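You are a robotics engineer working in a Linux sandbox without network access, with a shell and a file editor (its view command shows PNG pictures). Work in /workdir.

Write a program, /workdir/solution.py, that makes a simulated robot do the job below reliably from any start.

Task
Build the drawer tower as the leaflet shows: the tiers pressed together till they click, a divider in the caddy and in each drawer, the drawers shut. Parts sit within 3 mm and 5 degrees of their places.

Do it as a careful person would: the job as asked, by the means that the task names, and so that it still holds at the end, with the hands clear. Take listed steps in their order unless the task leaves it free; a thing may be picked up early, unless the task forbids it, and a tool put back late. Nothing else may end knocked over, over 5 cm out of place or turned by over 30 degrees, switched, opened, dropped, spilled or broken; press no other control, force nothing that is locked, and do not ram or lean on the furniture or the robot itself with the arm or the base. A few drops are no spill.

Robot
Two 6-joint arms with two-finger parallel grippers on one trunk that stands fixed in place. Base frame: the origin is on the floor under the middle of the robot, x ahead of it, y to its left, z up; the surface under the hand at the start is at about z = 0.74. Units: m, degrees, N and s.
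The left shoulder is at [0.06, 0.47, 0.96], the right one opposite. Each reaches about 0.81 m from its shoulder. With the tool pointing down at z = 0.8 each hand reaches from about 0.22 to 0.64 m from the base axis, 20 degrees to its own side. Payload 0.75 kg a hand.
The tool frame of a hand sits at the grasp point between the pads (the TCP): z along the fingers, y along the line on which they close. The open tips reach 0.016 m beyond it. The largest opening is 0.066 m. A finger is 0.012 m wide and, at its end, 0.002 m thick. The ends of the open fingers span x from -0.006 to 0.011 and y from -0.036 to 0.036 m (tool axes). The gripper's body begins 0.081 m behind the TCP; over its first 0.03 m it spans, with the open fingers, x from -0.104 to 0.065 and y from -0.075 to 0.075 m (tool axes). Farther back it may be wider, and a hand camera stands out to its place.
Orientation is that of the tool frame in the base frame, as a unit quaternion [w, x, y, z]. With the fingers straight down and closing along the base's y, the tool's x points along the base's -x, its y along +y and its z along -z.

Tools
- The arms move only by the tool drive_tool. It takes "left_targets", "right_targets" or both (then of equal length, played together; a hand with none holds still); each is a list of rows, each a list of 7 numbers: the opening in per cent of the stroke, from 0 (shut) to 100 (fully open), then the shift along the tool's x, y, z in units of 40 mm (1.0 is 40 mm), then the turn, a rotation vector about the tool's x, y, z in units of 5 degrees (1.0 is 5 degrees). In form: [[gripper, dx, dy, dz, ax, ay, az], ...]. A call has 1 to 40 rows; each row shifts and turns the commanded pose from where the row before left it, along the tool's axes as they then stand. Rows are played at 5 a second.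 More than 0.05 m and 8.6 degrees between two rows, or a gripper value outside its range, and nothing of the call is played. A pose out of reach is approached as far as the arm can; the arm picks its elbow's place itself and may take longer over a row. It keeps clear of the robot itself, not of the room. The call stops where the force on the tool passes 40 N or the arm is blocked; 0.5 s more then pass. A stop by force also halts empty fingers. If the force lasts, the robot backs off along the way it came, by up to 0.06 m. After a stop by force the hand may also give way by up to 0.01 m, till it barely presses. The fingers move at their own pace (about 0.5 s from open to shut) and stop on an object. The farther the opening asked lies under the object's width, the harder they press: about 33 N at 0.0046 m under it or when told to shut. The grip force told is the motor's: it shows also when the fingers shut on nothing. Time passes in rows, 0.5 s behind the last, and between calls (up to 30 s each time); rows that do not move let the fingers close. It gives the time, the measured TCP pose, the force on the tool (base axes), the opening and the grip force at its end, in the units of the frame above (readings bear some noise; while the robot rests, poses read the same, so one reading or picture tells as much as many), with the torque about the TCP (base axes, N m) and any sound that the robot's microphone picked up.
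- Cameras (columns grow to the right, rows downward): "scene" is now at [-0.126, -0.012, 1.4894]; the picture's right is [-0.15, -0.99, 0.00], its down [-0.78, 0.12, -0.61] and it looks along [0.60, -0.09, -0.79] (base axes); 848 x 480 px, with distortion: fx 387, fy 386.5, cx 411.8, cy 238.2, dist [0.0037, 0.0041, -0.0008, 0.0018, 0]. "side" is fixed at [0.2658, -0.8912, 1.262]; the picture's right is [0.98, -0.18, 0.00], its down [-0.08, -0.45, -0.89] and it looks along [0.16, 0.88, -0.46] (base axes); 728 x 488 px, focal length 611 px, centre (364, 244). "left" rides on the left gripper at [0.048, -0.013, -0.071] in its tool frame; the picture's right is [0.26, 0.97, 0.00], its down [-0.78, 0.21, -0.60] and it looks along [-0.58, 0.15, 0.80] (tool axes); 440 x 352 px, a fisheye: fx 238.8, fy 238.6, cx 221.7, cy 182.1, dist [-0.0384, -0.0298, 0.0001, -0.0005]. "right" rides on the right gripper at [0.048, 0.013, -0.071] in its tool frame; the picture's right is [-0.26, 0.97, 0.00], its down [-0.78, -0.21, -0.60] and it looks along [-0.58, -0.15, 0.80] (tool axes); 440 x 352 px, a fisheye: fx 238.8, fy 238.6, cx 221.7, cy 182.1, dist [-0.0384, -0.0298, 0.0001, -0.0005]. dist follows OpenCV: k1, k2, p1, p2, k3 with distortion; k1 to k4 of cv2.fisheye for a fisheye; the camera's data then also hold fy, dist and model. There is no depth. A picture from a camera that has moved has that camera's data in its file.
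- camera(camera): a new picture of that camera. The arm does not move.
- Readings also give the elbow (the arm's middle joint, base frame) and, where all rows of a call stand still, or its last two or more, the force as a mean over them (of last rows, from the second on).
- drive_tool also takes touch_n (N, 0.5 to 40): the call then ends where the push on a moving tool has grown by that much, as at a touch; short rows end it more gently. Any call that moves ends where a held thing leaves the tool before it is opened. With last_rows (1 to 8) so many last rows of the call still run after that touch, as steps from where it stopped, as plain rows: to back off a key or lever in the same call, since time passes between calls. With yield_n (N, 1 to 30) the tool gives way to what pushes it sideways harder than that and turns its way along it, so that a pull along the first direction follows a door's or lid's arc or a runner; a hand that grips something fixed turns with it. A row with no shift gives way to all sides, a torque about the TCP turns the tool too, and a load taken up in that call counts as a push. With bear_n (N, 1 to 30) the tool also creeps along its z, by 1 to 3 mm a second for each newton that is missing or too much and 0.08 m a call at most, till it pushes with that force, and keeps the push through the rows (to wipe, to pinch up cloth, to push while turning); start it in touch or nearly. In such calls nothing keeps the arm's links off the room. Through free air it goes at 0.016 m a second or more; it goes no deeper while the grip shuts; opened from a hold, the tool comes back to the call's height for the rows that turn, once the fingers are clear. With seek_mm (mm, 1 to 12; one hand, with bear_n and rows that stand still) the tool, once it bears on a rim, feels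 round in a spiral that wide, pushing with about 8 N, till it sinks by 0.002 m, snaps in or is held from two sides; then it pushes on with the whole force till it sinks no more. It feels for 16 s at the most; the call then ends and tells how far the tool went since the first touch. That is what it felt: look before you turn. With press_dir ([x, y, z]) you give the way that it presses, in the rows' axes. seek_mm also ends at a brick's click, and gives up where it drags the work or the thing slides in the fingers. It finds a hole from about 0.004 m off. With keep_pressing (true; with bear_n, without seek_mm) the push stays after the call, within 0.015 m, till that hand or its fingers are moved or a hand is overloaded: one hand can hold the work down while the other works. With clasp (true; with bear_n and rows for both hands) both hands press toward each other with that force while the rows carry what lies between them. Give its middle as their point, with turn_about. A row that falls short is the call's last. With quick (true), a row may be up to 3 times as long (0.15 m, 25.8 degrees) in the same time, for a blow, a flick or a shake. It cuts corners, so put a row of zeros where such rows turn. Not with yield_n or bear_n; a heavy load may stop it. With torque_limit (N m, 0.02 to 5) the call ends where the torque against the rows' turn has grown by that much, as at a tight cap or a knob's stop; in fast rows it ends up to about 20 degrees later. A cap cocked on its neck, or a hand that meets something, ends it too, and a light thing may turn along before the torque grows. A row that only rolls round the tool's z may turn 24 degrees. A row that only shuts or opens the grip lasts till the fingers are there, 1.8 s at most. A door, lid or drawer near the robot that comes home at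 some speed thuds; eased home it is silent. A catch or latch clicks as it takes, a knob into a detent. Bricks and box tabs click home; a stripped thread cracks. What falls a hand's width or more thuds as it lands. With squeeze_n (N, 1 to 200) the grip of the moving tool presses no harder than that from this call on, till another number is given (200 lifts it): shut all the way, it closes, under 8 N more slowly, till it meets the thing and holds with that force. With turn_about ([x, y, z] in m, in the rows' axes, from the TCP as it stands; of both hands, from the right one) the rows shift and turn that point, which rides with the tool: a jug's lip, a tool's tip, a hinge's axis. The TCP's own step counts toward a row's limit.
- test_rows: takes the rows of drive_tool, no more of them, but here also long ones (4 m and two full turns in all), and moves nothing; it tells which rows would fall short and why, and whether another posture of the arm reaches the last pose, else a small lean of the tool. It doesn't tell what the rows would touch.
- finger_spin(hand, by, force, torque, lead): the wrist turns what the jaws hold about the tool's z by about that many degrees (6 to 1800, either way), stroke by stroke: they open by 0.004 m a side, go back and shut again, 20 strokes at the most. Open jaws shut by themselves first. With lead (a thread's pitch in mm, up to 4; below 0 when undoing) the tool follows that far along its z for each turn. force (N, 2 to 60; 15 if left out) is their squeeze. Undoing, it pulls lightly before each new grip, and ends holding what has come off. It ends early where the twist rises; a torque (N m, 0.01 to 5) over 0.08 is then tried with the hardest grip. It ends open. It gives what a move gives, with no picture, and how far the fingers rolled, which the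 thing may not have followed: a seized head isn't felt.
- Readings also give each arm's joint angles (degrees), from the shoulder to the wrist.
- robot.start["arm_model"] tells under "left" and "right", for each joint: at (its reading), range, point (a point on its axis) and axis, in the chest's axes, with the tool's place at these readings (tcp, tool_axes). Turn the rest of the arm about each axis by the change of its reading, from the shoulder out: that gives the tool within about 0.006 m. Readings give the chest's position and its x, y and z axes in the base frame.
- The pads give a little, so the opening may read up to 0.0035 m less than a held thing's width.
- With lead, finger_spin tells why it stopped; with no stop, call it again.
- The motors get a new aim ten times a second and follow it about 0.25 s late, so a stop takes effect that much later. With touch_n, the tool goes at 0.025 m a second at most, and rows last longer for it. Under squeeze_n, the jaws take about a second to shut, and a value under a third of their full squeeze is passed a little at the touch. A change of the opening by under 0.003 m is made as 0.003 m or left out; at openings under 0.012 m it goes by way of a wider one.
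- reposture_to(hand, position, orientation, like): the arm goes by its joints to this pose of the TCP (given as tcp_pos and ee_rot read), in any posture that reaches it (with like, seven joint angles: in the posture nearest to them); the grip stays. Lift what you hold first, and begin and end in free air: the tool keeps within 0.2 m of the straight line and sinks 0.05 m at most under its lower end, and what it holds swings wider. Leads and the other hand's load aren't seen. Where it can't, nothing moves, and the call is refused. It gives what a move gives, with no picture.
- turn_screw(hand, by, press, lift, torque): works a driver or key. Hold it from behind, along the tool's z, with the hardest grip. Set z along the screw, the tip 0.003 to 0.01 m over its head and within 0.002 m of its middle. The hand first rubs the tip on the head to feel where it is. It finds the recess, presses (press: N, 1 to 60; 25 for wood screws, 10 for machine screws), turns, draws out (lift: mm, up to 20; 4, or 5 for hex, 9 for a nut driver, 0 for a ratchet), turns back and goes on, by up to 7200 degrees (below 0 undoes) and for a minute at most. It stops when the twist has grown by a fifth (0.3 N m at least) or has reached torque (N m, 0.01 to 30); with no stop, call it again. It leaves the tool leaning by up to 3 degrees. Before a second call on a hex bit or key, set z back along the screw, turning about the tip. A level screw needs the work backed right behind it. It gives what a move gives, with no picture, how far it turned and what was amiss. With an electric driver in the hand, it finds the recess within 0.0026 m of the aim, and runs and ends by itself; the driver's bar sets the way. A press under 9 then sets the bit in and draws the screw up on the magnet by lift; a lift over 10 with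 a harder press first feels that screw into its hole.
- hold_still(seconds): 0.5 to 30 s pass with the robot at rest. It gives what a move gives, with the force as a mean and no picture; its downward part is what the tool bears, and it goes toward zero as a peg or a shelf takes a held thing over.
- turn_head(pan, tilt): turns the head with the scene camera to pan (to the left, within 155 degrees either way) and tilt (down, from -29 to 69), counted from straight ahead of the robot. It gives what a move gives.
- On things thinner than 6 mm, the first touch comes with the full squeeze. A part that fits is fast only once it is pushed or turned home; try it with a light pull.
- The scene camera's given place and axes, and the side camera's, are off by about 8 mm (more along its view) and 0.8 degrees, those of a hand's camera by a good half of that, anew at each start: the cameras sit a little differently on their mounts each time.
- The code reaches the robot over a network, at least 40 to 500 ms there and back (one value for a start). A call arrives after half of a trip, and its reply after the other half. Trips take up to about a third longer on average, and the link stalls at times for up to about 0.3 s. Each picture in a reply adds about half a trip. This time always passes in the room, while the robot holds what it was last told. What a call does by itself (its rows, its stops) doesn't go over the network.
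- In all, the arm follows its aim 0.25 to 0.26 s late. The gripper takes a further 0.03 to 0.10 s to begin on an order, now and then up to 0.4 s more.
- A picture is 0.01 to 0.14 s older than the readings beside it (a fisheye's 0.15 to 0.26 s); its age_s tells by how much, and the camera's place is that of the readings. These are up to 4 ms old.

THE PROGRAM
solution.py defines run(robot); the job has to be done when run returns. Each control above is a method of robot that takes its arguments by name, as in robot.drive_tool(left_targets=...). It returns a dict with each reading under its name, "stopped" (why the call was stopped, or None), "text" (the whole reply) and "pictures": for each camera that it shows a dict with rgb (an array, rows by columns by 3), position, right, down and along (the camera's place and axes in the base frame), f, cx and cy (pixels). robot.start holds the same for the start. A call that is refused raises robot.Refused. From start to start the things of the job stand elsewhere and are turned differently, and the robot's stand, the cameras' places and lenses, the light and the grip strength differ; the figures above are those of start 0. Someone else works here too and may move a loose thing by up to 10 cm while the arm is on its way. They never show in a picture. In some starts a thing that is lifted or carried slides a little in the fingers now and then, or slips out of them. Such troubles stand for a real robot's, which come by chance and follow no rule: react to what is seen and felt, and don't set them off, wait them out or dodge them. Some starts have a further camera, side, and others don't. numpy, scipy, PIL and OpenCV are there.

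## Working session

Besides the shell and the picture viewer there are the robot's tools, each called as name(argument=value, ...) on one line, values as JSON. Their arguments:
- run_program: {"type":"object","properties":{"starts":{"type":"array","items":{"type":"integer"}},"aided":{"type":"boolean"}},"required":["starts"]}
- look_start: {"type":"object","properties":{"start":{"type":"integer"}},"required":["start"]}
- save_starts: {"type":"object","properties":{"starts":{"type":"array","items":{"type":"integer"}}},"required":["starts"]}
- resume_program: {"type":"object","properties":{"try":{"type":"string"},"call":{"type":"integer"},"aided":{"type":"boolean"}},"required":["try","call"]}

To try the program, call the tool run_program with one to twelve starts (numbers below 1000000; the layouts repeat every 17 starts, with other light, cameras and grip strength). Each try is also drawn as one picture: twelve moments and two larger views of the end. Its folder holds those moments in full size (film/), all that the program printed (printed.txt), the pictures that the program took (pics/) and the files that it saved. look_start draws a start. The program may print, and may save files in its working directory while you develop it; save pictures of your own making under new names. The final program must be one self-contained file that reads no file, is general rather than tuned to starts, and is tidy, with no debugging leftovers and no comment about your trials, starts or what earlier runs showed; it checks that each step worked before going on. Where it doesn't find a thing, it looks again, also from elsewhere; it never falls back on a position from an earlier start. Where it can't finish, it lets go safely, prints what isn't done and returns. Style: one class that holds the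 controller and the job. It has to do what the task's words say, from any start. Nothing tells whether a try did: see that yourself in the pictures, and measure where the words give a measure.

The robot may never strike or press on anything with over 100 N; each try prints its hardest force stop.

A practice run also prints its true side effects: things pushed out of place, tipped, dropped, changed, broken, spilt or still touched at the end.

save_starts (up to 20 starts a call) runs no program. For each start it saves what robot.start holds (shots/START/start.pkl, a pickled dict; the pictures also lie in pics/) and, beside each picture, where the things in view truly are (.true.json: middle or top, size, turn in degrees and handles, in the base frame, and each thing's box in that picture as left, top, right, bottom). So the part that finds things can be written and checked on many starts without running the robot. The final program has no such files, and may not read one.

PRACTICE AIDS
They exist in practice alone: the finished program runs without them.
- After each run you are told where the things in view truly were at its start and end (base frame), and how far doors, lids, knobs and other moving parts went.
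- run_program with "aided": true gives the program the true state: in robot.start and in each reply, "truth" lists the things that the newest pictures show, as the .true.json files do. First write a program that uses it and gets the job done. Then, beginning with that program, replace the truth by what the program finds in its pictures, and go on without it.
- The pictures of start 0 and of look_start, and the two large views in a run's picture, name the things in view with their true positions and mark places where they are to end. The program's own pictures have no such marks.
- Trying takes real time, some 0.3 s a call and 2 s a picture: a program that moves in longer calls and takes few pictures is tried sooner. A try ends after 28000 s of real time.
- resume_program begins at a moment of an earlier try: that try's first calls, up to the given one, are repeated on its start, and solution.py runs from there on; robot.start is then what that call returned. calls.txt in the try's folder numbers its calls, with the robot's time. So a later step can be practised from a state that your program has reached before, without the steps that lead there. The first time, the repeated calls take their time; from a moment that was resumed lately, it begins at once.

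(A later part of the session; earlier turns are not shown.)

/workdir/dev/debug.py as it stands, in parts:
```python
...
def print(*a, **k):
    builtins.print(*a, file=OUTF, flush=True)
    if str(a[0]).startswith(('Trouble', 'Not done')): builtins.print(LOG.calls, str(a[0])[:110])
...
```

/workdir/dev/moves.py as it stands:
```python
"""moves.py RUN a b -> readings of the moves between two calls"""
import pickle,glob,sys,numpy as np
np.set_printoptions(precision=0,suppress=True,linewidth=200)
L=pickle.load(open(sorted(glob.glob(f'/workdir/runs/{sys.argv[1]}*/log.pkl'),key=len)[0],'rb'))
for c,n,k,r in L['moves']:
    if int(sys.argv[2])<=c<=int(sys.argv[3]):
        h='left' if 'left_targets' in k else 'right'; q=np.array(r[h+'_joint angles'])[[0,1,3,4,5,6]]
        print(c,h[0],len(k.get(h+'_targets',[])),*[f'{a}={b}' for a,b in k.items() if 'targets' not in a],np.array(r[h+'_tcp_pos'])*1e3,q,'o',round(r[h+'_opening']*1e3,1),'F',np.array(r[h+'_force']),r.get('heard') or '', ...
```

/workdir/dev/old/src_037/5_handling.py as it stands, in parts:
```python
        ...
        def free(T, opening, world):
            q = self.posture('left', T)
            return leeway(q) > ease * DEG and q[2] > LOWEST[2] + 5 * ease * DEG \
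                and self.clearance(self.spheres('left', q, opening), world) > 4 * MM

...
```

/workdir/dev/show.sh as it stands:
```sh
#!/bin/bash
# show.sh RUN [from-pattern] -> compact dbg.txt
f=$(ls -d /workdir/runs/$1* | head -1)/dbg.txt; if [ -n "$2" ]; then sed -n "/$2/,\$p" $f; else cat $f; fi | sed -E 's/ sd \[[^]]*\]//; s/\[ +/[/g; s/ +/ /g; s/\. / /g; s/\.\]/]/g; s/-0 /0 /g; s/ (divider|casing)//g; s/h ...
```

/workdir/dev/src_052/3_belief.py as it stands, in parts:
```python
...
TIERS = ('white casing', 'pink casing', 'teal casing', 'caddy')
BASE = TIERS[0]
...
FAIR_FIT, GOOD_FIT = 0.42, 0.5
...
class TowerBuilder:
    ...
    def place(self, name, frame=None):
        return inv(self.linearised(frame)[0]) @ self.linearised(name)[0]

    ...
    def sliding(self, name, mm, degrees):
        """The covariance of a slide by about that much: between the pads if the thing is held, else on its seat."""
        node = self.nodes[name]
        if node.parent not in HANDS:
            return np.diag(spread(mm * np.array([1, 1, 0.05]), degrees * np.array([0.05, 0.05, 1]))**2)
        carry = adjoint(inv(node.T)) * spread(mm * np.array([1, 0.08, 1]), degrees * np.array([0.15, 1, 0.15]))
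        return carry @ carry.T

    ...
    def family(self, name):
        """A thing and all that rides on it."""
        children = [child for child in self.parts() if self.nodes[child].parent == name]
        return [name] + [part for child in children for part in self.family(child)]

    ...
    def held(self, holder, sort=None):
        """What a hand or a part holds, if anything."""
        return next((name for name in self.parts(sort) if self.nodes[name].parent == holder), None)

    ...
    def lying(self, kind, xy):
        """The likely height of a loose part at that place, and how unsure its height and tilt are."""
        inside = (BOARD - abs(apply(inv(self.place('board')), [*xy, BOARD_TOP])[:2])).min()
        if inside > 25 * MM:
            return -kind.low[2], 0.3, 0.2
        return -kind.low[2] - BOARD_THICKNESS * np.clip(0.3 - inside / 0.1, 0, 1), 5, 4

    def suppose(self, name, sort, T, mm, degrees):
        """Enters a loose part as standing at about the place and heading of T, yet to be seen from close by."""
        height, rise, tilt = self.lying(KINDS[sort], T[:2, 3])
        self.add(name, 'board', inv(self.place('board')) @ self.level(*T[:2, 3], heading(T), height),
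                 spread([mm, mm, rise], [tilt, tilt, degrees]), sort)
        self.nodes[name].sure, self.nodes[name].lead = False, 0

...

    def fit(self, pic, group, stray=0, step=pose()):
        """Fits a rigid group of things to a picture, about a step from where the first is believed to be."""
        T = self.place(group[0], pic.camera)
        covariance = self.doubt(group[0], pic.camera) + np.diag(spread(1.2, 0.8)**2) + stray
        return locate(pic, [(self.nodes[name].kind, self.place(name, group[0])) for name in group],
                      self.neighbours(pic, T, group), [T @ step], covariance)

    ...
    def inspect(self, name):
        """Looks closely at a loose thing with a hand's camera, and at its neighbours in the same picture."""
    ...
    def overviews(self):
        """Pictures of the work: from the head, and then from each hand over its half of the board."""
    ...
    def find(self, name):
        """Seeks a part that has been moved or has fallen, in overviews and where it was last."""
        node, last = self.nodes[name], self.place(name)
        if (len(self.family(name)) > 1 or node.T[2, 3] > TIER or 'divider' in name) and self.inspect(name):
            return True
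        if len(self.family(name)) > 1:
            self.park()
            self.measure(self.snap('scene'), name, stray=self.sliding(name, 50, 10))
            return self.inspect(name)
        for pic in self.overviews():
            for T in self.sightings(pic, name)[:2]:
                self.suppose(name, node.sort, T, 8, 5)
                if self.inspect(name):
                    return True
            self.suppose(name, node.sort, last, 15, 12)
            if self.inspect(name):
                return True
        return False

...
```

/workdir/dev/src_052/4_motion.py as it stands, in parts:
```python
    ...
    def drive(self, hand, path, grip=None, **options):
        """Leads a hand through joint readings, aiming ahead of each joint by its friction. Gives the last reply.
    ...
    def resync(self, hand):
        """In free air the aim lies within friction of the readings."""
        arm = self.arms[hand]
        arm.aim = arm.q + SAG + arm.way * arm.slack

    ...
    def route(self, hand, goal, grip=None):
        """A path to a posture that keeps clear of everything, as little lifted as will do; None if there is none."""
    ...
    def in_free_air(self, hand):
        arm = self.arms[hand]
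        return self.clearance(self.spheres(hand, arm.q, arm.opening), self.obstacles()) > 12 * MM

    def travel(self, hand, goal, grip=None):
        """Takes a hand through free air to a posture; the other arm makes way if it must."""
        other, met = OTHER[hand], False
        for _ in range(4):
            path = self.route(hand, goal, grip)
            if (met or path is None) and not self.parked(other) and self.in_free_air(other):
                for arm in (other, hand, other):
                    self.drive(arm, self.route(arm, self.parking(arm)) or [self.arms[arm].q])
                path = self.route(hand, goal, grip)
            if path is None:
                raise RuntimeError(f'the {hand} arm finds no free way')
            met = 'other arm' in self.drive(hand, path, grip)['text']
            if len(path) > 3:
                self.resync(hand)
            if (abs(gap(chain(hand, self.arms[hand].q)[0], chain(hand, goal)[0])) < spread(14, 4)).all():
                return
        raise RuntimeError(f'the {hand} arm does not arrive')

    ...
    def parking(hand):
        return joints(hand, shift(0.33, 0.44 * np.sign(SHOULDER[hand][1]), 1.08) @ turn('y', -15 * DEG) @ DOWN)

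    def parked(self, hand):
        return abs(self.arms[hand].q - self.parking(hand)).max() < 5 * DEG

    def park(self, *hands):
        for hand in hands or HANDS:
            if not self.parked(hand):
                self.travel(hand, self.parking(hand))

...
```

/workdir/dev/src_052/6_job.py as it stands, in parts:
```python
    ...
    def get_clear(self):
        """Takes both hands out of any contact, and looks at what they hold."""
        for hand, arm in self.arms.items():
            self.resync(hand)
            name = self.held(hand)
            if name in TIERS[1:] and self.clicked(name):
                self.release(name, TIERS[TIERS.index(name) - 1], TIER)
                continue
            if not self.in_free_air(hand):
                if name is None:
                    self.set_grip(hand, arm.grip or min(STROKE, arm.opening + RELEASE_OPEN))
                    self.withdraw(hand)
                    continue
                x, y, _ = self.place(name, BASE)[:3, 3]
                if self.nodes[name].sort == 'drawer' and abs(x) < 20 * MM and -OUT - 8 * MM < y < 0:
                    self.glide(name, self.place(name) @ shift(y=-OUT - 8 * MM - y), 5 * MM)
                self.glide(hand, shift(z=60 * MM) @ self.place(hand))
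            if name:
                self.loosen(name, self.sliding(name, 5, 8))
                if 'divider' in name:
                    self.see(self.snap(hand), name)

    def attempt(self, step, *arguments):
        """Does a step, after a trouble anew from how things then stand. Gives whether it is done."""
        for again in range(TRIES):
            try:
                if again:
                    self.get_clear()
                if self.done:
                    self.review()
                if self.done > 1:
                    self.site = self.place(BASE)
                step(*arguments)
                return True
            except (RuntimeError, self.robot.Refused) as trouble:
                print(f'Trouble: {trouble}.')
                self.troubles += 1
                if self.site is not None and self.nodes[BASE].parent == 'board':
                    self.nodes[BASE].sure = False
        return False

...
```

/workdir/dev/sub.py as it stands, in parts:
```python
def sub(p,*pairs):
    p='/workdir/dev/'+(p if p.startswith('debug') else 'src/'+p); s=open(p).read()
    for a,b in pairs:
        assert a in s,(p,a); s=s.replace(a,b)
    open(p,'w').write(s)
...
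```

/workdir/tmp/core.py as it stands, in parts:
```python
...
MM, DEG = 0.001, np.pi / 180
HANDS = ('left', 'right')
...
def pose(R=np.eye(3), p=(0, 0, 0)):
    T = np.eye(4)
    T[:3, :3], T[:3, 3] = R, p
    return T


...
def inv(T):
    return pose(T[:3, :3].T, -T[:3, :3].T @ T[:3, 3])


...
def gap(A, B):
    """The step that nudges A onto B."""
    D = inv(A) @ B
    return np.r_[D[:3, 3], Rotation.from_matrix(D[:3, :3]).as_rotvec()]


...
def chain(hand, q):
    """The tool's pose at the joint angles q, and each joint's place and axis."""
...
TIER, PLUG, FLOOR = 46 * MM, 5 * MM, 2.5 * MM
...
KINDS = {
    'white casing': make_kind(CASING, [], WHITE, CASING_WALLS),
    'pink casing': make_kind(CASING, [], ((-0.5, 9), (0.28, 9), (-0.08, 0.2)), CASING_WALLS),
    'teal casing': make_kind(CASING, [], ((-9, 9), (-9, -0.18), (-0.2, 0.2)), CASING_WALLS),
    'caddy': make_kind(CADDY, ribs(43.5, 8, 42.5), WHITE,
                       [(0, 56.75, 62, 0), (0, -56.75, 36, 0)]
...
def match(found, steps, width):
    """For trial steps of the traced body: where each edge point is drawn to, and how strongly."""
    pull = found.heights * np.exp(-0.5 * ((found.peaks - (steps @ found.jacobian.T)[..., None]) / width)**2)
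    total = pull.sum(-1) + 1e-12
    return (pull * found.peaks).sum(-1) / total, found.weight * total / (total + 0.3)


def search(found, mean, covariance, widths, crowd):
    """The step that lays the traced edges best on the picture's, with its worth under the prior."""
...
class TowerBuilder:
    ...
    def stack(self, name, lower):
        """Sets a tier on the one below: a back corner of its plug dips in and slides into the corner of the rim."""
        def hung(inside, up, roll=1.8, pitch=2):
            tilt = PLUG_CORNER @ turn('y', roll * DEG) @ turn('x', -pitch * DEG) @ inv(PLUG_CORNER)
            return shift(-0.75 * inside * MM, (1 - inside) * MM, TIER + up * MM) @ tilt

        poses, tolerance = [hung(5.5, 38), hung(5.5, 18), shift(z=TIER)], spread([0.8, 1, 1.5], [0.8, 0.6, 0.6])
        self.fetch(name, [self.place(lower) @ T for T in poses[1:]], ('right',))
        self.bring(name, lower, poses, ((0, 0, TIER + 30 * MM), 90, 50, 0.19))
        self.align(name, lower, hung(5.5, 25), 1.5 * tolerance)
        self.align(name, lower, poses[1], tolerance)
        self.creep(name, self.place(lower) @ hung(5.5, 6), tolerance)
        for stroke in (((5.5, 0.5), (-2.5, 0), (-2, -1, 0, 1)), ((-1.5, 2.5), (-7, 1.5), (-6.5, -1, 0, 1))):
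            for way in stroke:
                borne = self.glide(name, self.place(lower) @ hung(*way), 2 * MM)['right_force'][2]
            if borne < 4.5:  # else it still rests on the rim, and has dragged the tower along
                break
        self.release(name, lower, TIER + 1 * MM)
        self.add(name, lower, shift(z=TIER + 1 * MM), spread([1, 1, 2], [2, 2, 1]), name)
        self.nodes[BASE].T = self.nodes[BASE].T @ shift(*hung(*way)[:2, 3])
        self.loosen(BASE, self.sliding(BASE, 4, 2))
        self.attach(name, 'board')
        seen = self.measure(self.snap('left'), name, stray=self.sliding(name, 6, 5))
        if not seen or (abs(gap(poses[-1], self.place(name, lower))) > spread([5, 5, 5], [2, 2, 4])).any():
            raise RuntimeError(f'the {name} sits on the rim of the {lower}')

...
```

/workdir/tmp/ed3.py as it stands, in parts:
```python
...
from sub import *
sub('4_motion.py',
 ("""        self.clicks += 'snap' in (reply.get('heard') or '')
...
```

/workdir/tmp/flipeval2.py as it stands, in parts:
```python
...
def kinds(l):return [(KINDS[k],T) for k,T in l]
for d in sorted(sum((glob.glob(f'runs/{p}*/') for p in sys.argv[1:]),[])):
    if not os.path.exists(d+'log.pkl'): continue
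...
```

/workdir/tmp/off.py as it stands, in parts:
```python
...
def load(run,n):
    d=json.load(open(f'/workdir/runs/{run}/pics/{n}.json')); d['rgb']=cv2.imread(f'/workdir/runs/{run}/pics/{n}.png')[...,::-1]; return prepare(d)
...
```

```bash
cd /workdir && python - <<'E'
import numpy as np
R=[l.split() for l in open('/workdir/tmp/f.txt')]
for k in 'white pink teal caddy drawer'.split():
    a=np.array([[int(x) for x in r[3:]] for r in R if r[2]==k])
    print(k,np.percentile(a[:,4],[0,2,5,10,25,50]))
for r in R:
    if int(r[7])<62 and r[0]!='046_start125': print(*r)
E
grep -n "teal\|Trouble" runs/053_start190/dbg.txt | sed -n 1,48p | sed 's/ sd \[[^]]*\]//; s/ casing//g' | tr -s ' ' | cut -c1-140
```

```text
white [68.   70.62 71.55 73.   74.   76.  ]
pink [67. 68. 70. 71. 74. 76.]
teal [51.  56.4 66.  67.  70.  72. ]
caddy [43.  45.6 49.  50.6 62.5 82. ]
drawer [65.   67.92 70.   75.   78.   80.  ]
053_start190 240 teal 1 -9 53 -8 53
053_start190 242 teal -1 -1 53 -3 53
053_start190 417 teal 1 -10 53 -6 51
053_start190 419 teal -1 1 54 1 53
28: lead teal 0.03 
29: c26 p14 f51 left teal: ok 0.67/88 0.66/74 s0 [-1.2 3.5 0.5 0.4 0.2 0.4] T [3.7 3.9 0.7] 1.4 0.0/0
32:- c26 inspect ['teal']
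33: lead teal 0.10 
34: c28 p15 f58 left teal: ok 0.72/119 0.72/119 s0 [-2.1 -0.5 0.7 0.2 -0.2 0.1] T [3.5 3.4 0.8] 1.0 0.1/0
35: lead teal 0.17 
36: c30 p16 f62 left teal: ok 0.71/119 0.71/119 s0 [-0.9 -0. -0.2 -0.1 -0. -0.1] T [3.4 3.2 0.8] 1.0 0.1/0
44: c33 p17 f70 scene teal: ok 0.62/37 s0 [-0.6 -0.6 -0.6 0. -0. -0.1] T [4. 3.7 0.8] 1.0 0.1/0
46:- c33 relocate ['teal']
47:- c33 pick ['teal']
48: c35 p18 f72 right teal: ok 0.83/118 s0 [ 2.5 -1.6 -0.5 -0.5 -0.1 0.2] T [3.5 2.9 0.8] 0.9 0.1/0
49: c37 p19 f73 right teal: ok 0.76/149 s0 [-0.1 -0.3 -0.3 -0. -0.1 -0. ] T [3.5 2.9 0.8] 0.9 0.1/0
50:- c44 put ['teal']
51:- c51 release ['teal', 'board']
52: c55 p20 f74 right teal: ok 0.79/134 s0 [ 1.5 0.1 1.1 -0.1 -0.2 0.3] T [ 4.8 4.6 -0.1] 0.9 0.0/0
65: c81 p24 f84 scene teal: ok 0.51/32 s0 [-1.8 -0.4 -0.2 -0. 0. -0.2] T [6.4 4.8 0.2] 0.6 0.0/0
99: c126 p34 f110 scene teal: ok 0.52/32 s0 [-0.3 -0.1 -0.3 -0. 0. -0.1] T [6. 4.6 0.3] 0.5 0.0/0
143: c185 p51 f145 scene teal: ok 0.52/32 s0 [-0.2 -0. -0.2 -0. 0. -0. ] T [6.2 4.7 0.5] 0.5 0.0/0
166: c237 p59 f159 scene teal: ok 0.44/41 s0 [-0.3 0. -0.1 0. 0. 0.1] T [6.3 4.4 0.5] 0.5 0.0/0
168:- c237 find ['teal']
169:- c238 inspect ['teal']
170: lead teal 0.09 flipped
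171: c240 p61 f167 right teal: ok 0.53/107 0.53/107 s0 [ 1.9 -1.5 8.9 0.3 0.4 -0.5] T [ 8.5 -7.2 1. ] 90.7 0.3/0
172: lead teal 0.10 
173: c242 p62 f171 right teal: ok 0.53/101 0.53/101 s0 [ 1.2 7.1 -0.8 0.2 -0.2 -0.1] T [11.7 -6.9 1.1] 90.7 0.4/0
174: c244 p63 f175 right teal: NO 0.38/111 0.40/109 s0 [0. 0. 0. 0. 0. 0.] T [11.7 -6.9 1.1] 90.7 0.4/0
175:- c244 inspect ['teal']
176: lead teal 0.05 
177: c246 p64 f179 right teal: ok 0.73/119 s0 [ 1.9 -0.6 0.4 -0. 0.1 0.1] T [3.8 4.9 0.9] 0.6 0.1/0
179: lead teal 0.11 
180: c248 p65 f184 right teal: ok 0.71/125 0.71/125 s0 [ 0.9 -0. 0.5 -0. -0. 0.1] T [3.3 5.1 0.9] 0.4 0.1/0
181: lead teal 0.20 
182: c250 p66 f188 right teal: ok 0.69/130 0.69/130 s0 [-0.5 0.1 -0.4 0.1 0. 0. ] T [3.4 5.1 0.9] 0.4 0.0/0
213: c296 p76 f211 scene teal: ok 0.45/41 s0 [-1. 0.5 -0.2 -0. -0.1 -0. ] T [3.9 4.3 1. ] 0.3 0.1/0
215:- c296 find ['teal']
216:- c297 inspect ['teal']
217: c299 p78 f219 right teal: ok 0.32/117 0.73/96 s0 [37.5 0.2 0.9 -0.1 -0.2 4.2] T [4.7 4.2 1. ] 0.3 0.0/0
219: lead teal 0.06 
220: c301 p79 f224 right teal: ok 0.71/126 0.71/126 s0 [-0.3 -0.6 0.2 -0.1 0.2 -0. ] T [3.4 4.1 0.8] 0.4 0.1/0
221: lead teal 0.12 
222: c303 p80 f228 right teal: ok 0.70/131 0.70/131 s0 [-0.9 -0. -0.5 0.2 0.1 0.1] T [3.4 4.2 0.7] 0.3 0.1/0
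287:== add_tier ['teal', 'pink']: call 389 t 747.6
290: c391 p108 f295 scene teal: ok 0.44/41 s0 [-0.9 0.3 -0.1 -0. -0. -0. ] T [4.7 4.1 0.8] 0.3 0.1/0
292:- c391 find ['teal']
293:- c392 inspect ['teal']
294: lead teal 0.42 flipped
295: c394 p110 f303 right teal: NO 0.32/106 0.31/107 s0 [0. 0. 0. 0. 0. 0.] T [40.7 0.7 0.8] 177.1 0.1/0
297: c396 p111 f306 right teal: ok 0.34/127 0.59/113 s0 [-38.6 1.4 -1.6 -1. 0.7 3.7] T [6.3 6.9 0.8] -179.3 0.5/0
```

```bash
cd /workdir && W=150 dev/show.sh 053_start182 "c60[0-9] p" | head -40 | cut -c1-150; python dev/moves.py 053_start182 604 616 | cut -c1-130; python dev/ov.py 053_start182 p147 p148 p149
```

```text
 c607 p148 f390 right white: ok 0.71/86 0.71/86 s0 [-1.2 9.8 -0.7 0.4 0 2 ] T [3.9 13.7 1.1] 0.8 0.8/0
 c607 p148 f392 right drawer 3: ok 0.61/71 0.61/70 s0 [-0.8 -5.2 -0.7 -1 0.4 -0.2] T [1 28.3 2.1] 179.1 2.1/6
> c607 rel [-19.4 -115.1 3.6 -1.1 0.7 0.1] off [1.5 -17.6 1.8]
 c609 p149 f394 right white: ok 0.74/82 s0 [4.1 6.1 -1.9 0.1 -0.3 2.9] T [7.6 13.4 1 ] 0.9 0.8/0
 c609 p149 f395 right drawer 3: ok 0.68/66 0.68/67 s0 [0.7 0.9 5.3 1.2 -2.5 1.4] T [1.8 24.9 7 ] 179.4 2.8/5
> c609 rel [33.4 -115.5 14.6 2.1 -2.8 -7.3] off [4.3 -13.8 6.8]
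Trouble: the drawer 3 does not go into the teal.
== get_clear: call 609 t 1105.2
 !! 611 ['stopped in row 9 (left hand): the force on the tool passed its limit at 40 N (the readings are from after the stop); the commanded pose is n
Trouble: the left arm stopped: stopped in row 9 (left hand): the force on the tool passed its limit at 40 N (the readings are from after the stop); th
== get_clear: call 611 t 1111.3
 !! 612 ['stopped in row 6 (left hand): the force on the tool passed its limit at 40 N (the readings are from after the stop); the commanded pose is n
Trouble: the left arm stopped: stopped in row 6 (left hand): the force on the tool passed its limit at 40 N (the readings are from after the stop); th
== get_clear: call 612 t 1113.1
 !! 613 ['stopped in row 6 (left hand): the force on the tool passed its limit at 40 N (the readings are from after the stop); the commanded pose is n
Trouble: the left arm stopped: stopped in row 6 (left hand): the force on the tool passed its limit at 40 N (the readings are from after the stop); th
== get_clear: call 613 t 1115.0
 !! 614 ['stopped in row 6 (left hand): the force on the tool passed its limit at 40 N (the readings are from after the stop); the commanded pose is n
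Trouble: the left arm stopped: stopped in row 6 (left hand): the force on the tool passed its limit at 40 N (the readings are from after the stop); th
== get_clear: call 614 t 1116.8
 !! 615 ['stopped in row 6 (left hand): the force on the tool passed its limit at 40 N (the readings are from after the stop); the commanded pose is n
Trouble: the left arm stopped: stopped in row 6 (left hand): the force on the tool passed its limit at 40 N (the readings are from after the stop); th
== get_clear: call 615 t 1118.9
 !! 616 ['stopped in row 6 (left hand): the force on the tool passed its limit at 40 N (the readings are from after the stop); the commanded pose is n
Trouble: the left arm stopped: stopped in row 6 (left hand): the force on the tool passed its limit at 40 N (the readings are from after the stop); th
== get_clear: call 616 t 1121.0
- c616 set_down ['drawer 3']
- c616 put ['drawer 3']
 !! 617 ['stopped in row 5 (left hand): the force on the tool passed its limit at 40 N (the readings are from after the stop); the commanded pose is n
Trouble: the left arm stopped: stopped in row 5 (left hand): the force on the tool passed its limit at 40 N (the readings are from after the stop); th
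== get_clear: call 617 t 1124.5
- c617 set_down ['drawer 3']
- c617 put ['drawer 3']
 !! 618 ['stopped in row 4 (left hand): the force on the tool passed its limit at 40 N (the readings are from after the stop); the commanded pose is n
Trouble: the left arm stopped: stopped in row 4 (left hand): the force on the tool passed its limit at 40 N (the readings are from after the stop); th
== get_clear: call 618 t 1128.2
- c618 set_down ['drawer 3']
- c618 put ['drawer 3']
 !! 619 ['stopped in row 4 (left hand): the force on the tool passed its limit at 40 N (the readings are from after the stop); the commanded pose is n
Trouble: the left arm stopped: stopped in row 4 (left hand): the force on the tool passed its limit at 40 N (the readings are from after the stop); th
604 l 1 [357.  32. 896.] [59. 40. 61. -7. 80. 66.] o 2.1 F [-2. 14. -1.]  
605 l 1 [357.  32. 896.] [59. 40. 61. -7. 80. 66.] o 2.1 F [-4. 16. -0.]  
606 l 8 [366.  20. 894.] [59. 44. 54. -8. 84. 67.] o 2.1 F [-8. 30.  1.]  
608 l 6 [313.  16. 898.] [63. 37. 66. -6. 78. 66.] o 2.1 F [ 10. -19.  -2.]  
610 l 8 [314.  15. 958.] [63. 36. 57. -6. 88. 65.] o 2.1 F [ 1. -2. -8.]  
611 l 33 [328.  66. 998.] [58. 24. 68. -3. 86. 51.] o 3.4 F [-8. 12. -9.]  stopped in row 9 (left hand): 
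612 l 27 [ 320.   88. 1007.] [56. 18. 75. -1. 83. 44.] o 3.6 F [-7. 10. -8.]  stopped in row 6 (left hand): 
613 l 27 [ 312.  106. 1020.] [55. 14. 79.  1. 83. 38.] o 3.8 F [-8. 11. -8.]  stopped in row 6 (left hand): 
614 l 27 [ 304.  123. 1033.] [54. 10. 82.  2. 84. 34.] o 4.4 F [-7.  8. -8.]  stopped in row 6 (left hand): 
615 l 22 [ 297.  138. 1038.] [53.  6. 87.  4. 82. 30.] o 3.6 F [-7.  9. -9.]  stopped in row 6 (left hand): 
616 l 29 [ 294.  153. 1066.] [51.  3. 86.  5. 86. 26.] o 6.1 F [ 1. -0.  1.]  stopped in row 6 (left hand): 
```

View /workdir/tmp/ov.png

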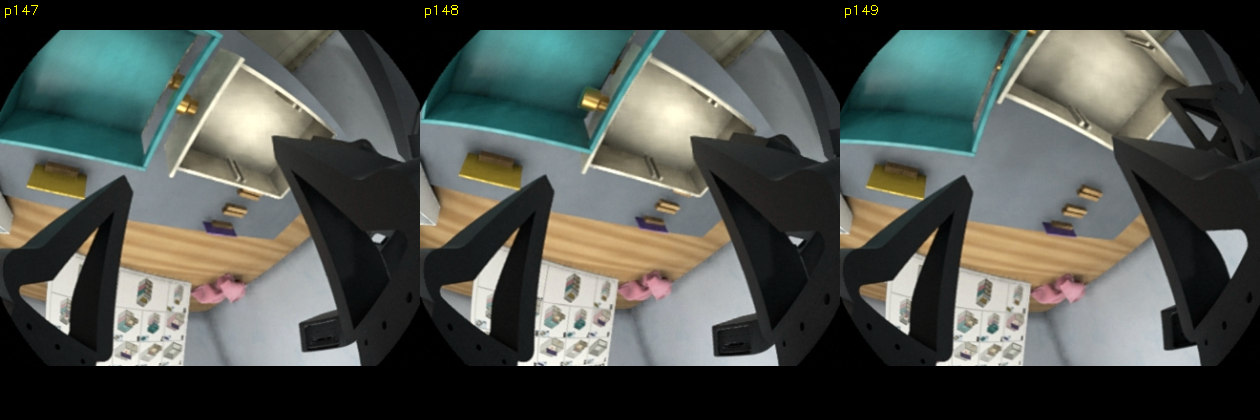

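```bash
cd /workdir && ls runs/053_start182 runs/053_start182/film | grep -v state_ | tr '\n' ' '; python dev/moves.py 053_start182 617 622 | cut -c1-110
```

```text
runs/053_start182: calls.txt dbg.txt film film.png log.pkl pics printed.txt solution.py  runs/053_start182/film: 00_0s.png 01_48s.png 02_98s.png 03_161s.png 04_257s.png 05_346s.png 06_509s.png 07_626s.png 08_722s.png 09_857s.png 10_953s.png 11_1132s.png 617 l 26 [ 258.  172. 1098.] [53. -3. 86.  6. 93. 30.] o 7.4 F [ 1. -2.  0.]  stopped in row 5 (left hand): 
618 l 23 [ 231.  188. 1122.] [55. -7. 86.  6. 98. 32.] o 6.7 F [-1.  1. -1.]  stopped in row 4 (left hand): 
619 l 25 [ 203.  204. 1142.] [ 57. -11.  87.   7. 102.  35.] o 6.5 F [ 0. -1.  1.]  stopped in row 4 (left han
```

View /workdir/runs/053_start182/film/11_1132s.png

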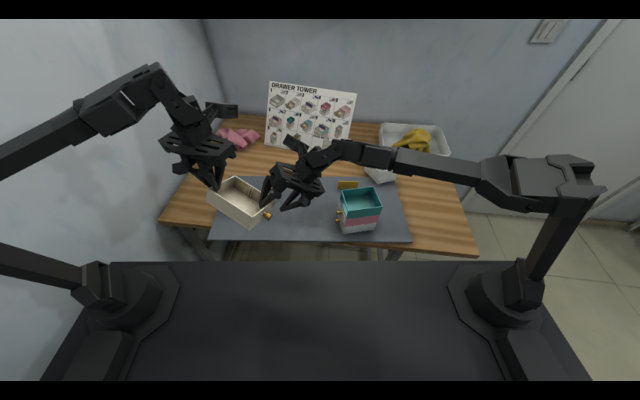

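```bash
cd /workdir && cat tmp/stackstat2.py; cat > tmp/stackstat3.py <<'E'
import sys,re,glob,os,pickle
sys.path.insert(0,'/workdir/tmp')
from core import *
np.set_printoptions(precision=1,suppress=True,linewidth=200)
rows=[]
for d in sorted(sum((glob.glob(f'runs/{p}*/') for p in sys.argv[1:]),[])):
    if not os.path.exists(d+'log.pkl'): continue
    L=pickle.load(open(d+'log.pkl','rb')); lines=open(d+'dbg.txt').read().split('\n')
    D={x[0]:x for x in L['drives']}; M={m[0]:m[3] for m in L['moves']}
    for i,l in enumerate(lines):
        m=re.match(r"- c(\d+) release \['(pink casing|teal casing|caddy)', '\w+ casing'\]",l)
        if not m: continue
        c=int(m.group(1)); off=re.search(r"off \[(.*)\]",lines[i-1]); off=np.array(off.group(1).split(),float) if off else np.zeros(3)
        nxt=next(x for x in lines[i+1:] if x.startswith(('Trouble','==')))
        n=lambda k:len(D[k][5]) if k in D else 0
        two=n(c-4)>=5; k=c-2-3*two
        ez=[(chain('right',D[j][6])[0][2,3]-chain('right',D[j][5][-1])[0][2,3])*1e3 for j in (k,k+1,k+2)]
        F=[M[j]['right_force'][2] for j in (k-1,k,k+1,k+2)]
        rows.append((ez[0]-off[2],f"{d[5:8]}_{d[14:-1]} {m.group(2)[0]} ez {np.array(ez)} off {off} F {np.round(F)} {'2' if two else ''} {'BAD' if nxt.startswith('Trouble') else ''}"))
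rows.sort(); print(len(rows), np.percentile([r[0] for r in rows],[0,5,25,50,75,95,100]))
for j,(e,t) in enumerate(rows):
    if 'BAD' in t or j<4 or j>len(rows)-12: print(j,round(e,1),re.sub(' +',' ',t))
E
python tmp/stackstat3.py 046 048 052 053
```

```text
import glob,re,sys,pickle,numpy as np
np.set_printoptions(precision=0,suppress=True)
def things(t):
    if isinstance(t,dict): t=t.get('things',t)
    if isinstance(t,dict): t=[x for v in t.values() for x in (v['things'] if isinstance(v,dict) else v)]
    return t
low={'pink':'white casing','teal':'pink','cadd':'teal'}
for f in sorted(glob.glob(f'/workdir/runs/{sys.argv[1]}*/dbg.txt')):
    L=open(f).read().split('\n'); inside=False; G=pickle.load(open(f[:-7]+'log.pkl','rb'))
    for i,l in enumerate(L):
        if l.startswith('- ') and ' stack ' in l: inside=True; rels=[]; name=l.split("'")[1][:4]; c=l.split()[1]
        if inside and l.startswith('> '): rels.append(l)
        if inside and 'release' in l and rels:
            inside=False; bad=any('on the rim' in x for x in L[i:i+5])
            m=next(x for x in L[i:i+5] if ' p' in x and ' f' in x); p=int(m.split()[1][1:])
            get=lambda p,n: next(t for t in things(G['pics'][p][1]) if n in t['name'])
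            try: l0,l1,u0,u1=get(p-1,low[name]),get(p,low[name]),get(p-1,name),get(p,name)
            except StopIteration: continue
            a=np.radians(l1['yaw']); R=np.array([[np.cos(a),np.sin(a),0],[-np.sin(a),np.cos(a),0],[0,0,1]])*1e3
            d=lambda u,l:(R@(np.array(u['centre'])-l['centre'])-[0,0,(u is not l1)*(54 if name=='cadd' else 46)],(u['yaw']-l['yaw']+180)%360-180)
            call=int(l.split()[1][1:]); F=[np.array(mv[3]['right_force']) for mv in G['moves'] if call-3<=mv[0]<=call]
            print(f[-11:-8],name,'BAD' if bad else '   ','pre',*d(u0,l0),'post',*d(u1,l1),u1['tilt'],'tower moved',*d(l1,l0),'Fz',np.array(F)[:,2])
151 [0.2 0.7 1.5 2.2 2.8 3.7 4.5]
0 0.2 048_147 t ez [1.2 1.7 1.6] off [1.4 1.2 1. ] F [ 3. 3. -1. 1.] 
1 0.2 052_173 c ez [1.6 0.1 1.4] off [-0.8 1. 1.4] F [ 4. 5. -2. 0.] 
2 0.3 053_182 t ez [ 2.3 -0.5 2. ] off [ 0.5 -0.5 2. ] F [ 4. 11. 0. 3.] 
3 0.4 052_171 t ez [3.4 0.4 2.5] off [-0.1 -2.7 3. ] F [ 3. 6. -0. 2.] 
4 0.5 048_137 t ez [1.6 2. 5.1] off [1. 1.2 1.1] F [-2. 9. 0. 7.] BAD
8 0.7 046_128 c ez [1.4 1.7 5.5] off [-0.7 -0.3 0.7] F [ 1. 13. 2. 3.] BAD
9 0.7 046_121 t ez [3.6 3.4 5. ] off [ 1. -2.9 2.9] F [5. 1. 3. 8.] BAD
11 0.7 053_180 t ez [-0.3 1.3 3.9] off [ 1.4 -1.4 -1. ] F [ 3. 9. -1. 4.] BAD
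15 0.9 048_140 t ez [5.4 4.9 6.5] off [ 0.1 -2.6 4.5] F [ 3. 2. 3. 11.] BAD
16 1.0 048_140 p ez [3. 2.9 4.3] off [ 0.5 -1.9 2. ] F [-5. 3. -4. 6.] BAD
19 1.1 053_185 c ez [1.9 1.5 3.9] off [ 0.1 -0.3 0.8] F [ 1. 11. 5. 8.] 2 BAD
24 1.2 046_122 p ez [3. 3. 5.9] off [ 1. -1.4 1.8] F [ 2. 1. -2. 8.] BAD
25 1.2 046_122 p ez [2.7 3.4 6.6] off [ 1.4 -3.3 1.5] F [2. 1. 3. 8.] BAD
35 1.4 048_149 p ez [3.4 3.9 6.8] off [ 1.3 -3.1 2. ] F [ 2. 6. 2. 12.] BAD
39 1.7 048_137 p ez [4.1 4.7 6.7] off [ 1.6 -3.8 2.4] F [-6. 3. 1. 13.] BAD
102 2.6 053_184 t ez [2.5 2. 4.3] off [ 1.2 0.6 -0.1] F [ 3. 7. -1. 6.] 2 BAD
127 3.1 048_149 t ez [2.5 3. 5.8] off [ 0.2 2.1 -0.6] F [-1. 9. 1. 9.] BAD
140 3.7 046_121 c ez [3.6 0.8 3.4] off [ 0.3 0.5 -0.1] F [0. 3. 1. 0.] 
141 3.7 053_190 t ez [4.4 2.2 3.8] off [0.6 1.7 0.7] F [-3. 2. 2. 7.] 2 
142 3.7 048_149 t ez [4.1 3.3 4.4] off [-0.3 2.3 0.4] F [-3. 2. 3. 10.] 
143 3.8 046_124 c ez [-1.2 -0.3 0.8] off [-1.6 -7.8 -5. ] F [ 1. -3. 1. -2.] BAD
144 3.9 052_168 p ez [3.5 1.4 3. ] off [ 0.1 0.9 -0.4] F [-0. 9. -3. 8.] 2 
145 4.0 048_149 p ez [ 1.6 -1.8 1.5] off [ 0.3 1.9 -2.4] F [-1. 3. -5. -0.] 
146 4.0 046_130 p ez [4.2 1.2 2.5] off [-0. 0.5 0.2] F [-1. 2. -1. 2.] 
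147 4.0 053_180 p ez [4.3 3. 4.7] off [-0.6 2.4 0.3] F [-0. 5. 0. 11.] 2 
148 4.2 053_180 t ez [3.2 1.7 3. ] off [-0.1 0.2 -1. ] F [-7. -2. -2. 2.] BAD
149 4.4 046_124 p ez [ 3.8 -0.1 2.2] off [-0.7 0.1 -0.6] F [-3. 1. -4. 3.] 
150 4.5 052_167 t ez [3.1 1.7 2.8] off [-1.3 3.5 -1.4] F [-2. -0. 1. 6.] 2 
```

```bash
cd /workdir && cp -r dev/src dev/src_053 && cat dev/sub.py && grep -n "self.fit(\|GOOD_FIT" dev/src/*.py | cut -c1-170
```

```text
def sub(p,*pairs):
    p='/workdir/dev/'+(p if p.startswith('debug') else 'src/'+p); s=open(p).read()
    for a,b in pairs:
        assert a in s,(p,a); s=s.replace(a,b)
    open(p,'w').write(s)
def between(p,a,b,new):
    p='/workdir/dev/src/'+p; s=open(p).read(); i=s.index(a); j=s.index(b,i) if b else len(s)
    open(p,'w').write(s[:i]+new+s[j:])
dev/src/3_belief.py:10:FAIR_FIT, GOOD_FIT = 0.42, 0.5
dev/src/3_belief.py:219:        fits = [self.fit(pic, [name], step=step) for step in (pose(), half)]
dev/src/3_belief.py:220:        if all(fits) and max(fit.score for fit in fits) > GOOD_FIT:
dev/src/3_belief.py:234:        fit, strayed = self.fit(pic, group), False
dev/src/3_belief.py:238:            wider = self.fit(pic, group, stray, shift(z=-4 * MM * held))
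dev/src/3_belief.py:239:            if wider and wider.score > max(GOOD_FIT, score + better):
dev/src/3_belief.py:292:                    if self.see(pic, part) > (FAIR_FIT if 'divider' in part else GOOD_FIT + 0.05):
dev/src/3_belief.py:398:                self.nodes[name].sure = self.measure(pic, name) > GOOD_FIT
dev/src/5_handling.py:331:                if score > GOOD_FIT + 0.05:
dev/src/6_job.py:185:        fit = self.fit(pic, [name], np.diag(spread([0, 10, 0], 0)**2), shift(y=-6 * MM))
dev/src/6_job.py:192:        tower = self.fit(pic, self.boxes(BASE), self.sliding(BASE, 4, 3))
dev/src/6_job.py:193:        divider = self.fit(pic, [name], np.diag(spread([1, 4, 2], 2)**2))
dev/src/6_job.py:194:        if tower and divider and tower.score > FAIR_FIT and divider.score > GOOD_FIT:
dev/src/6_job.py:385:            fit = self.fit(pic, [name], np.diag(spread([0, 4, 0], 0)**2))
```

```bash
cd /workdir && grep "caddy" runs/046_start125/dbg.txt | sed -n 1,9p | sed 's/ sd \[[^]]*\]//' | tr -s ' ' | cut -c1-130; cat > tmp/e.py <<'E'
import sys; sys.path.insert(0,'/workdir/dev')
from sub import *
sub('3_belief.py',
("FAIR_FIT, GOOD_FIT = 0.42, 0.5","FAIR_FIT, GOOD_FIT, SURE_FIT = 0.42, 0.5, 0.58"),
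('''    def fit(self, pic, group, stray=0, step=pose()):
        """Fits a rigid group of things to a picture, about a step from where the first is believed to be."""
''','''    def fit(self, pic, group, stray=0, *steps):
        """Fits a rigid group of things to a picture, about where the first is believed to be or these steps away."""
'''),
("[T @ step], covariance)","[T @ step for step in steps] or [T], covariance)"),
('''        fits = [self.fit(pic, [name], step=step) for step in (pose(), half)]
        if all(fits) and max(fit.score for fit in fits) > GOOD_FIT:
            node.lead += fits[0].score - fits[1].score
''','''        found = self.fit(pic, [name], self.sliding(name, 7, 5), pose(), half)
        if found and found.score > SURE_FIT:
            step = inv(self.place(name, pic.camera)) @ found.T
            fits = [self.fit(pic, [name], 0, way) for way in sorted((step, step @ half), key=lambda T: -T[0, 0])]
            node.lead += fits[0].score - fits[1].score if all(fits) else 0
'''),
("else GOOD_FIT + 0.05):","else SURE_FIT):"),
('''        height, rise, tilt = self.lying(KINDS[sort], T[:2, 3])
''','''        height, rise, tilt = self.lying(KINDS[sort], T[:2, 3])
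        if name in TIERS[1:] and self.done > 1 and np.linalg.norm(gap(self.place(BASE), T)[:2]) < 40 * MM:
            height, rise, tilt = 1.5 * PLUG + TIERS.index(name) * TIER, 3, 3
'''),
('''        if (len(self.family(name)) > 1 or node.T[2, 3] > TIER or 'divider' in name) and self.inspect(name):
''','''        if self.inspect(name):
'''),
('"""Seeks a part that has been moved or has fallen, in overviews and where it was last."""','"""Seeks a part that may have been moved or have fallen: where it was last, and then in overviews."""'),
)
sub('4_motion.py',
('''                    self.drive(arm, self.route(arm, self.parking(arm)) or [self.arms[arm].q])
''','''                    self.make_way(arm)
'''),
('''    def park(self, *hands):''','''    def make_way(self, hand):
        """Parks a hand if its way is free."""
        if not self.parked(hand):
            self.drive(hand, self.route(hand, self.parking(hand)) or [self.arms[hand].q])

    def park(self, *hands):'''))
sub('6_job.py',
('''        """Takes both hands out of any contact, and looks at what they hold."""
        for hand, arm in self.arms.items():
            self.resync(hand)
''','''        """Takes a hand that only watches away and the other out of any contact, and looks at what they hold."""
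        for hand in HANDS:
            self.resync(hand)
            if not self.held(hand) and self.in_free_air(hand):
                self.make_way(hand)
        for hand, arm in self.arms.items():
'''),
("except (RuntimeError, self.robot.Refused)","except (RuntimeError, ValueError, self.robot.Refused)"))
E
python tmp/e.py && cat dev/resume.sh dev/build.sh
```

```text
- c16 inspect ['caddy']
 c18 p11 f51 left caddy: NO 0.25/99 0.39/94 s0 [0. 0. 0. 0. 0. 0.] T [133.9 487.1 -9.4] 155.8 1.2/9
 c20 p12 f55 left caddy: NO 0.25/102 0.44/92 s0 [0. 0. 0. 0. 0. 0.] T [133.9 487.1 -9.4] 155.8 1.2/9
 c22 p13 f59 left caddy: NO 0.31/111 0.38/102 s0 [0. 0. 0. 0. 0. 0.] T [133.9 487.1 -9.4] 155.8 1.2/9
- c35 find ['caddy']
- c36 inspect ['caddy']
 c38 p21 f88 left caddy: ok 0.49/100 0.45/96 s9 [ 3.1 40.9 9.5 0.9 0.2 -14.4] T [169.2 504.2 -5.9] 141.4 0.6/9
 c40 p22 f93 left caddy: NO 0.40/83 0.40/84 s0 [0. 0. 0. 0. 0. 0.] T [171.9 502.9 -3.5] 141.4 0.8/9
 c43 p23 f98 left caddy: NO 0.29/108 0.35/104 s0 [0. 0. 0. 0. 0. 0.] T [171.9 503. -3.5] 141.4 0.8/9
#!/bin/bash
# resume.sh RUN CALL [extra python line]  -> debug build that restores that checkpoint
cd /workdir; echo "RESUME = '$(ls -d /workdir/runs/$1* | head -1)/state_$2.pkl'" > tmp/exp.py; echo -e "$3" >> tmp/exp.py; dev/build.sh dbg tmp/exp.py
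#!/bin/bash
# build.sh            -> clean solution ; build.sh dbg [experiment.py] -> with debug layer
cd /workdir; cat dev/src/*.py > tmp/core.py
if [ -z "$1" ]; then cp tmp/core.py solution.py; else cat tmp/core.py dev/debug.py $2 > solution.py; fi
sed -i 's/return Record(edge=edge\[own\]/return Record(uv=uv, edge=edge[own]/' tmp/core.py
python -m py_compile solution.py && rm -rf __pycache__
```

```bash
cd /workdir && dev/build.sh && python dev/lint.py; dev/build.sh dbg
```

```text
(no output)
```

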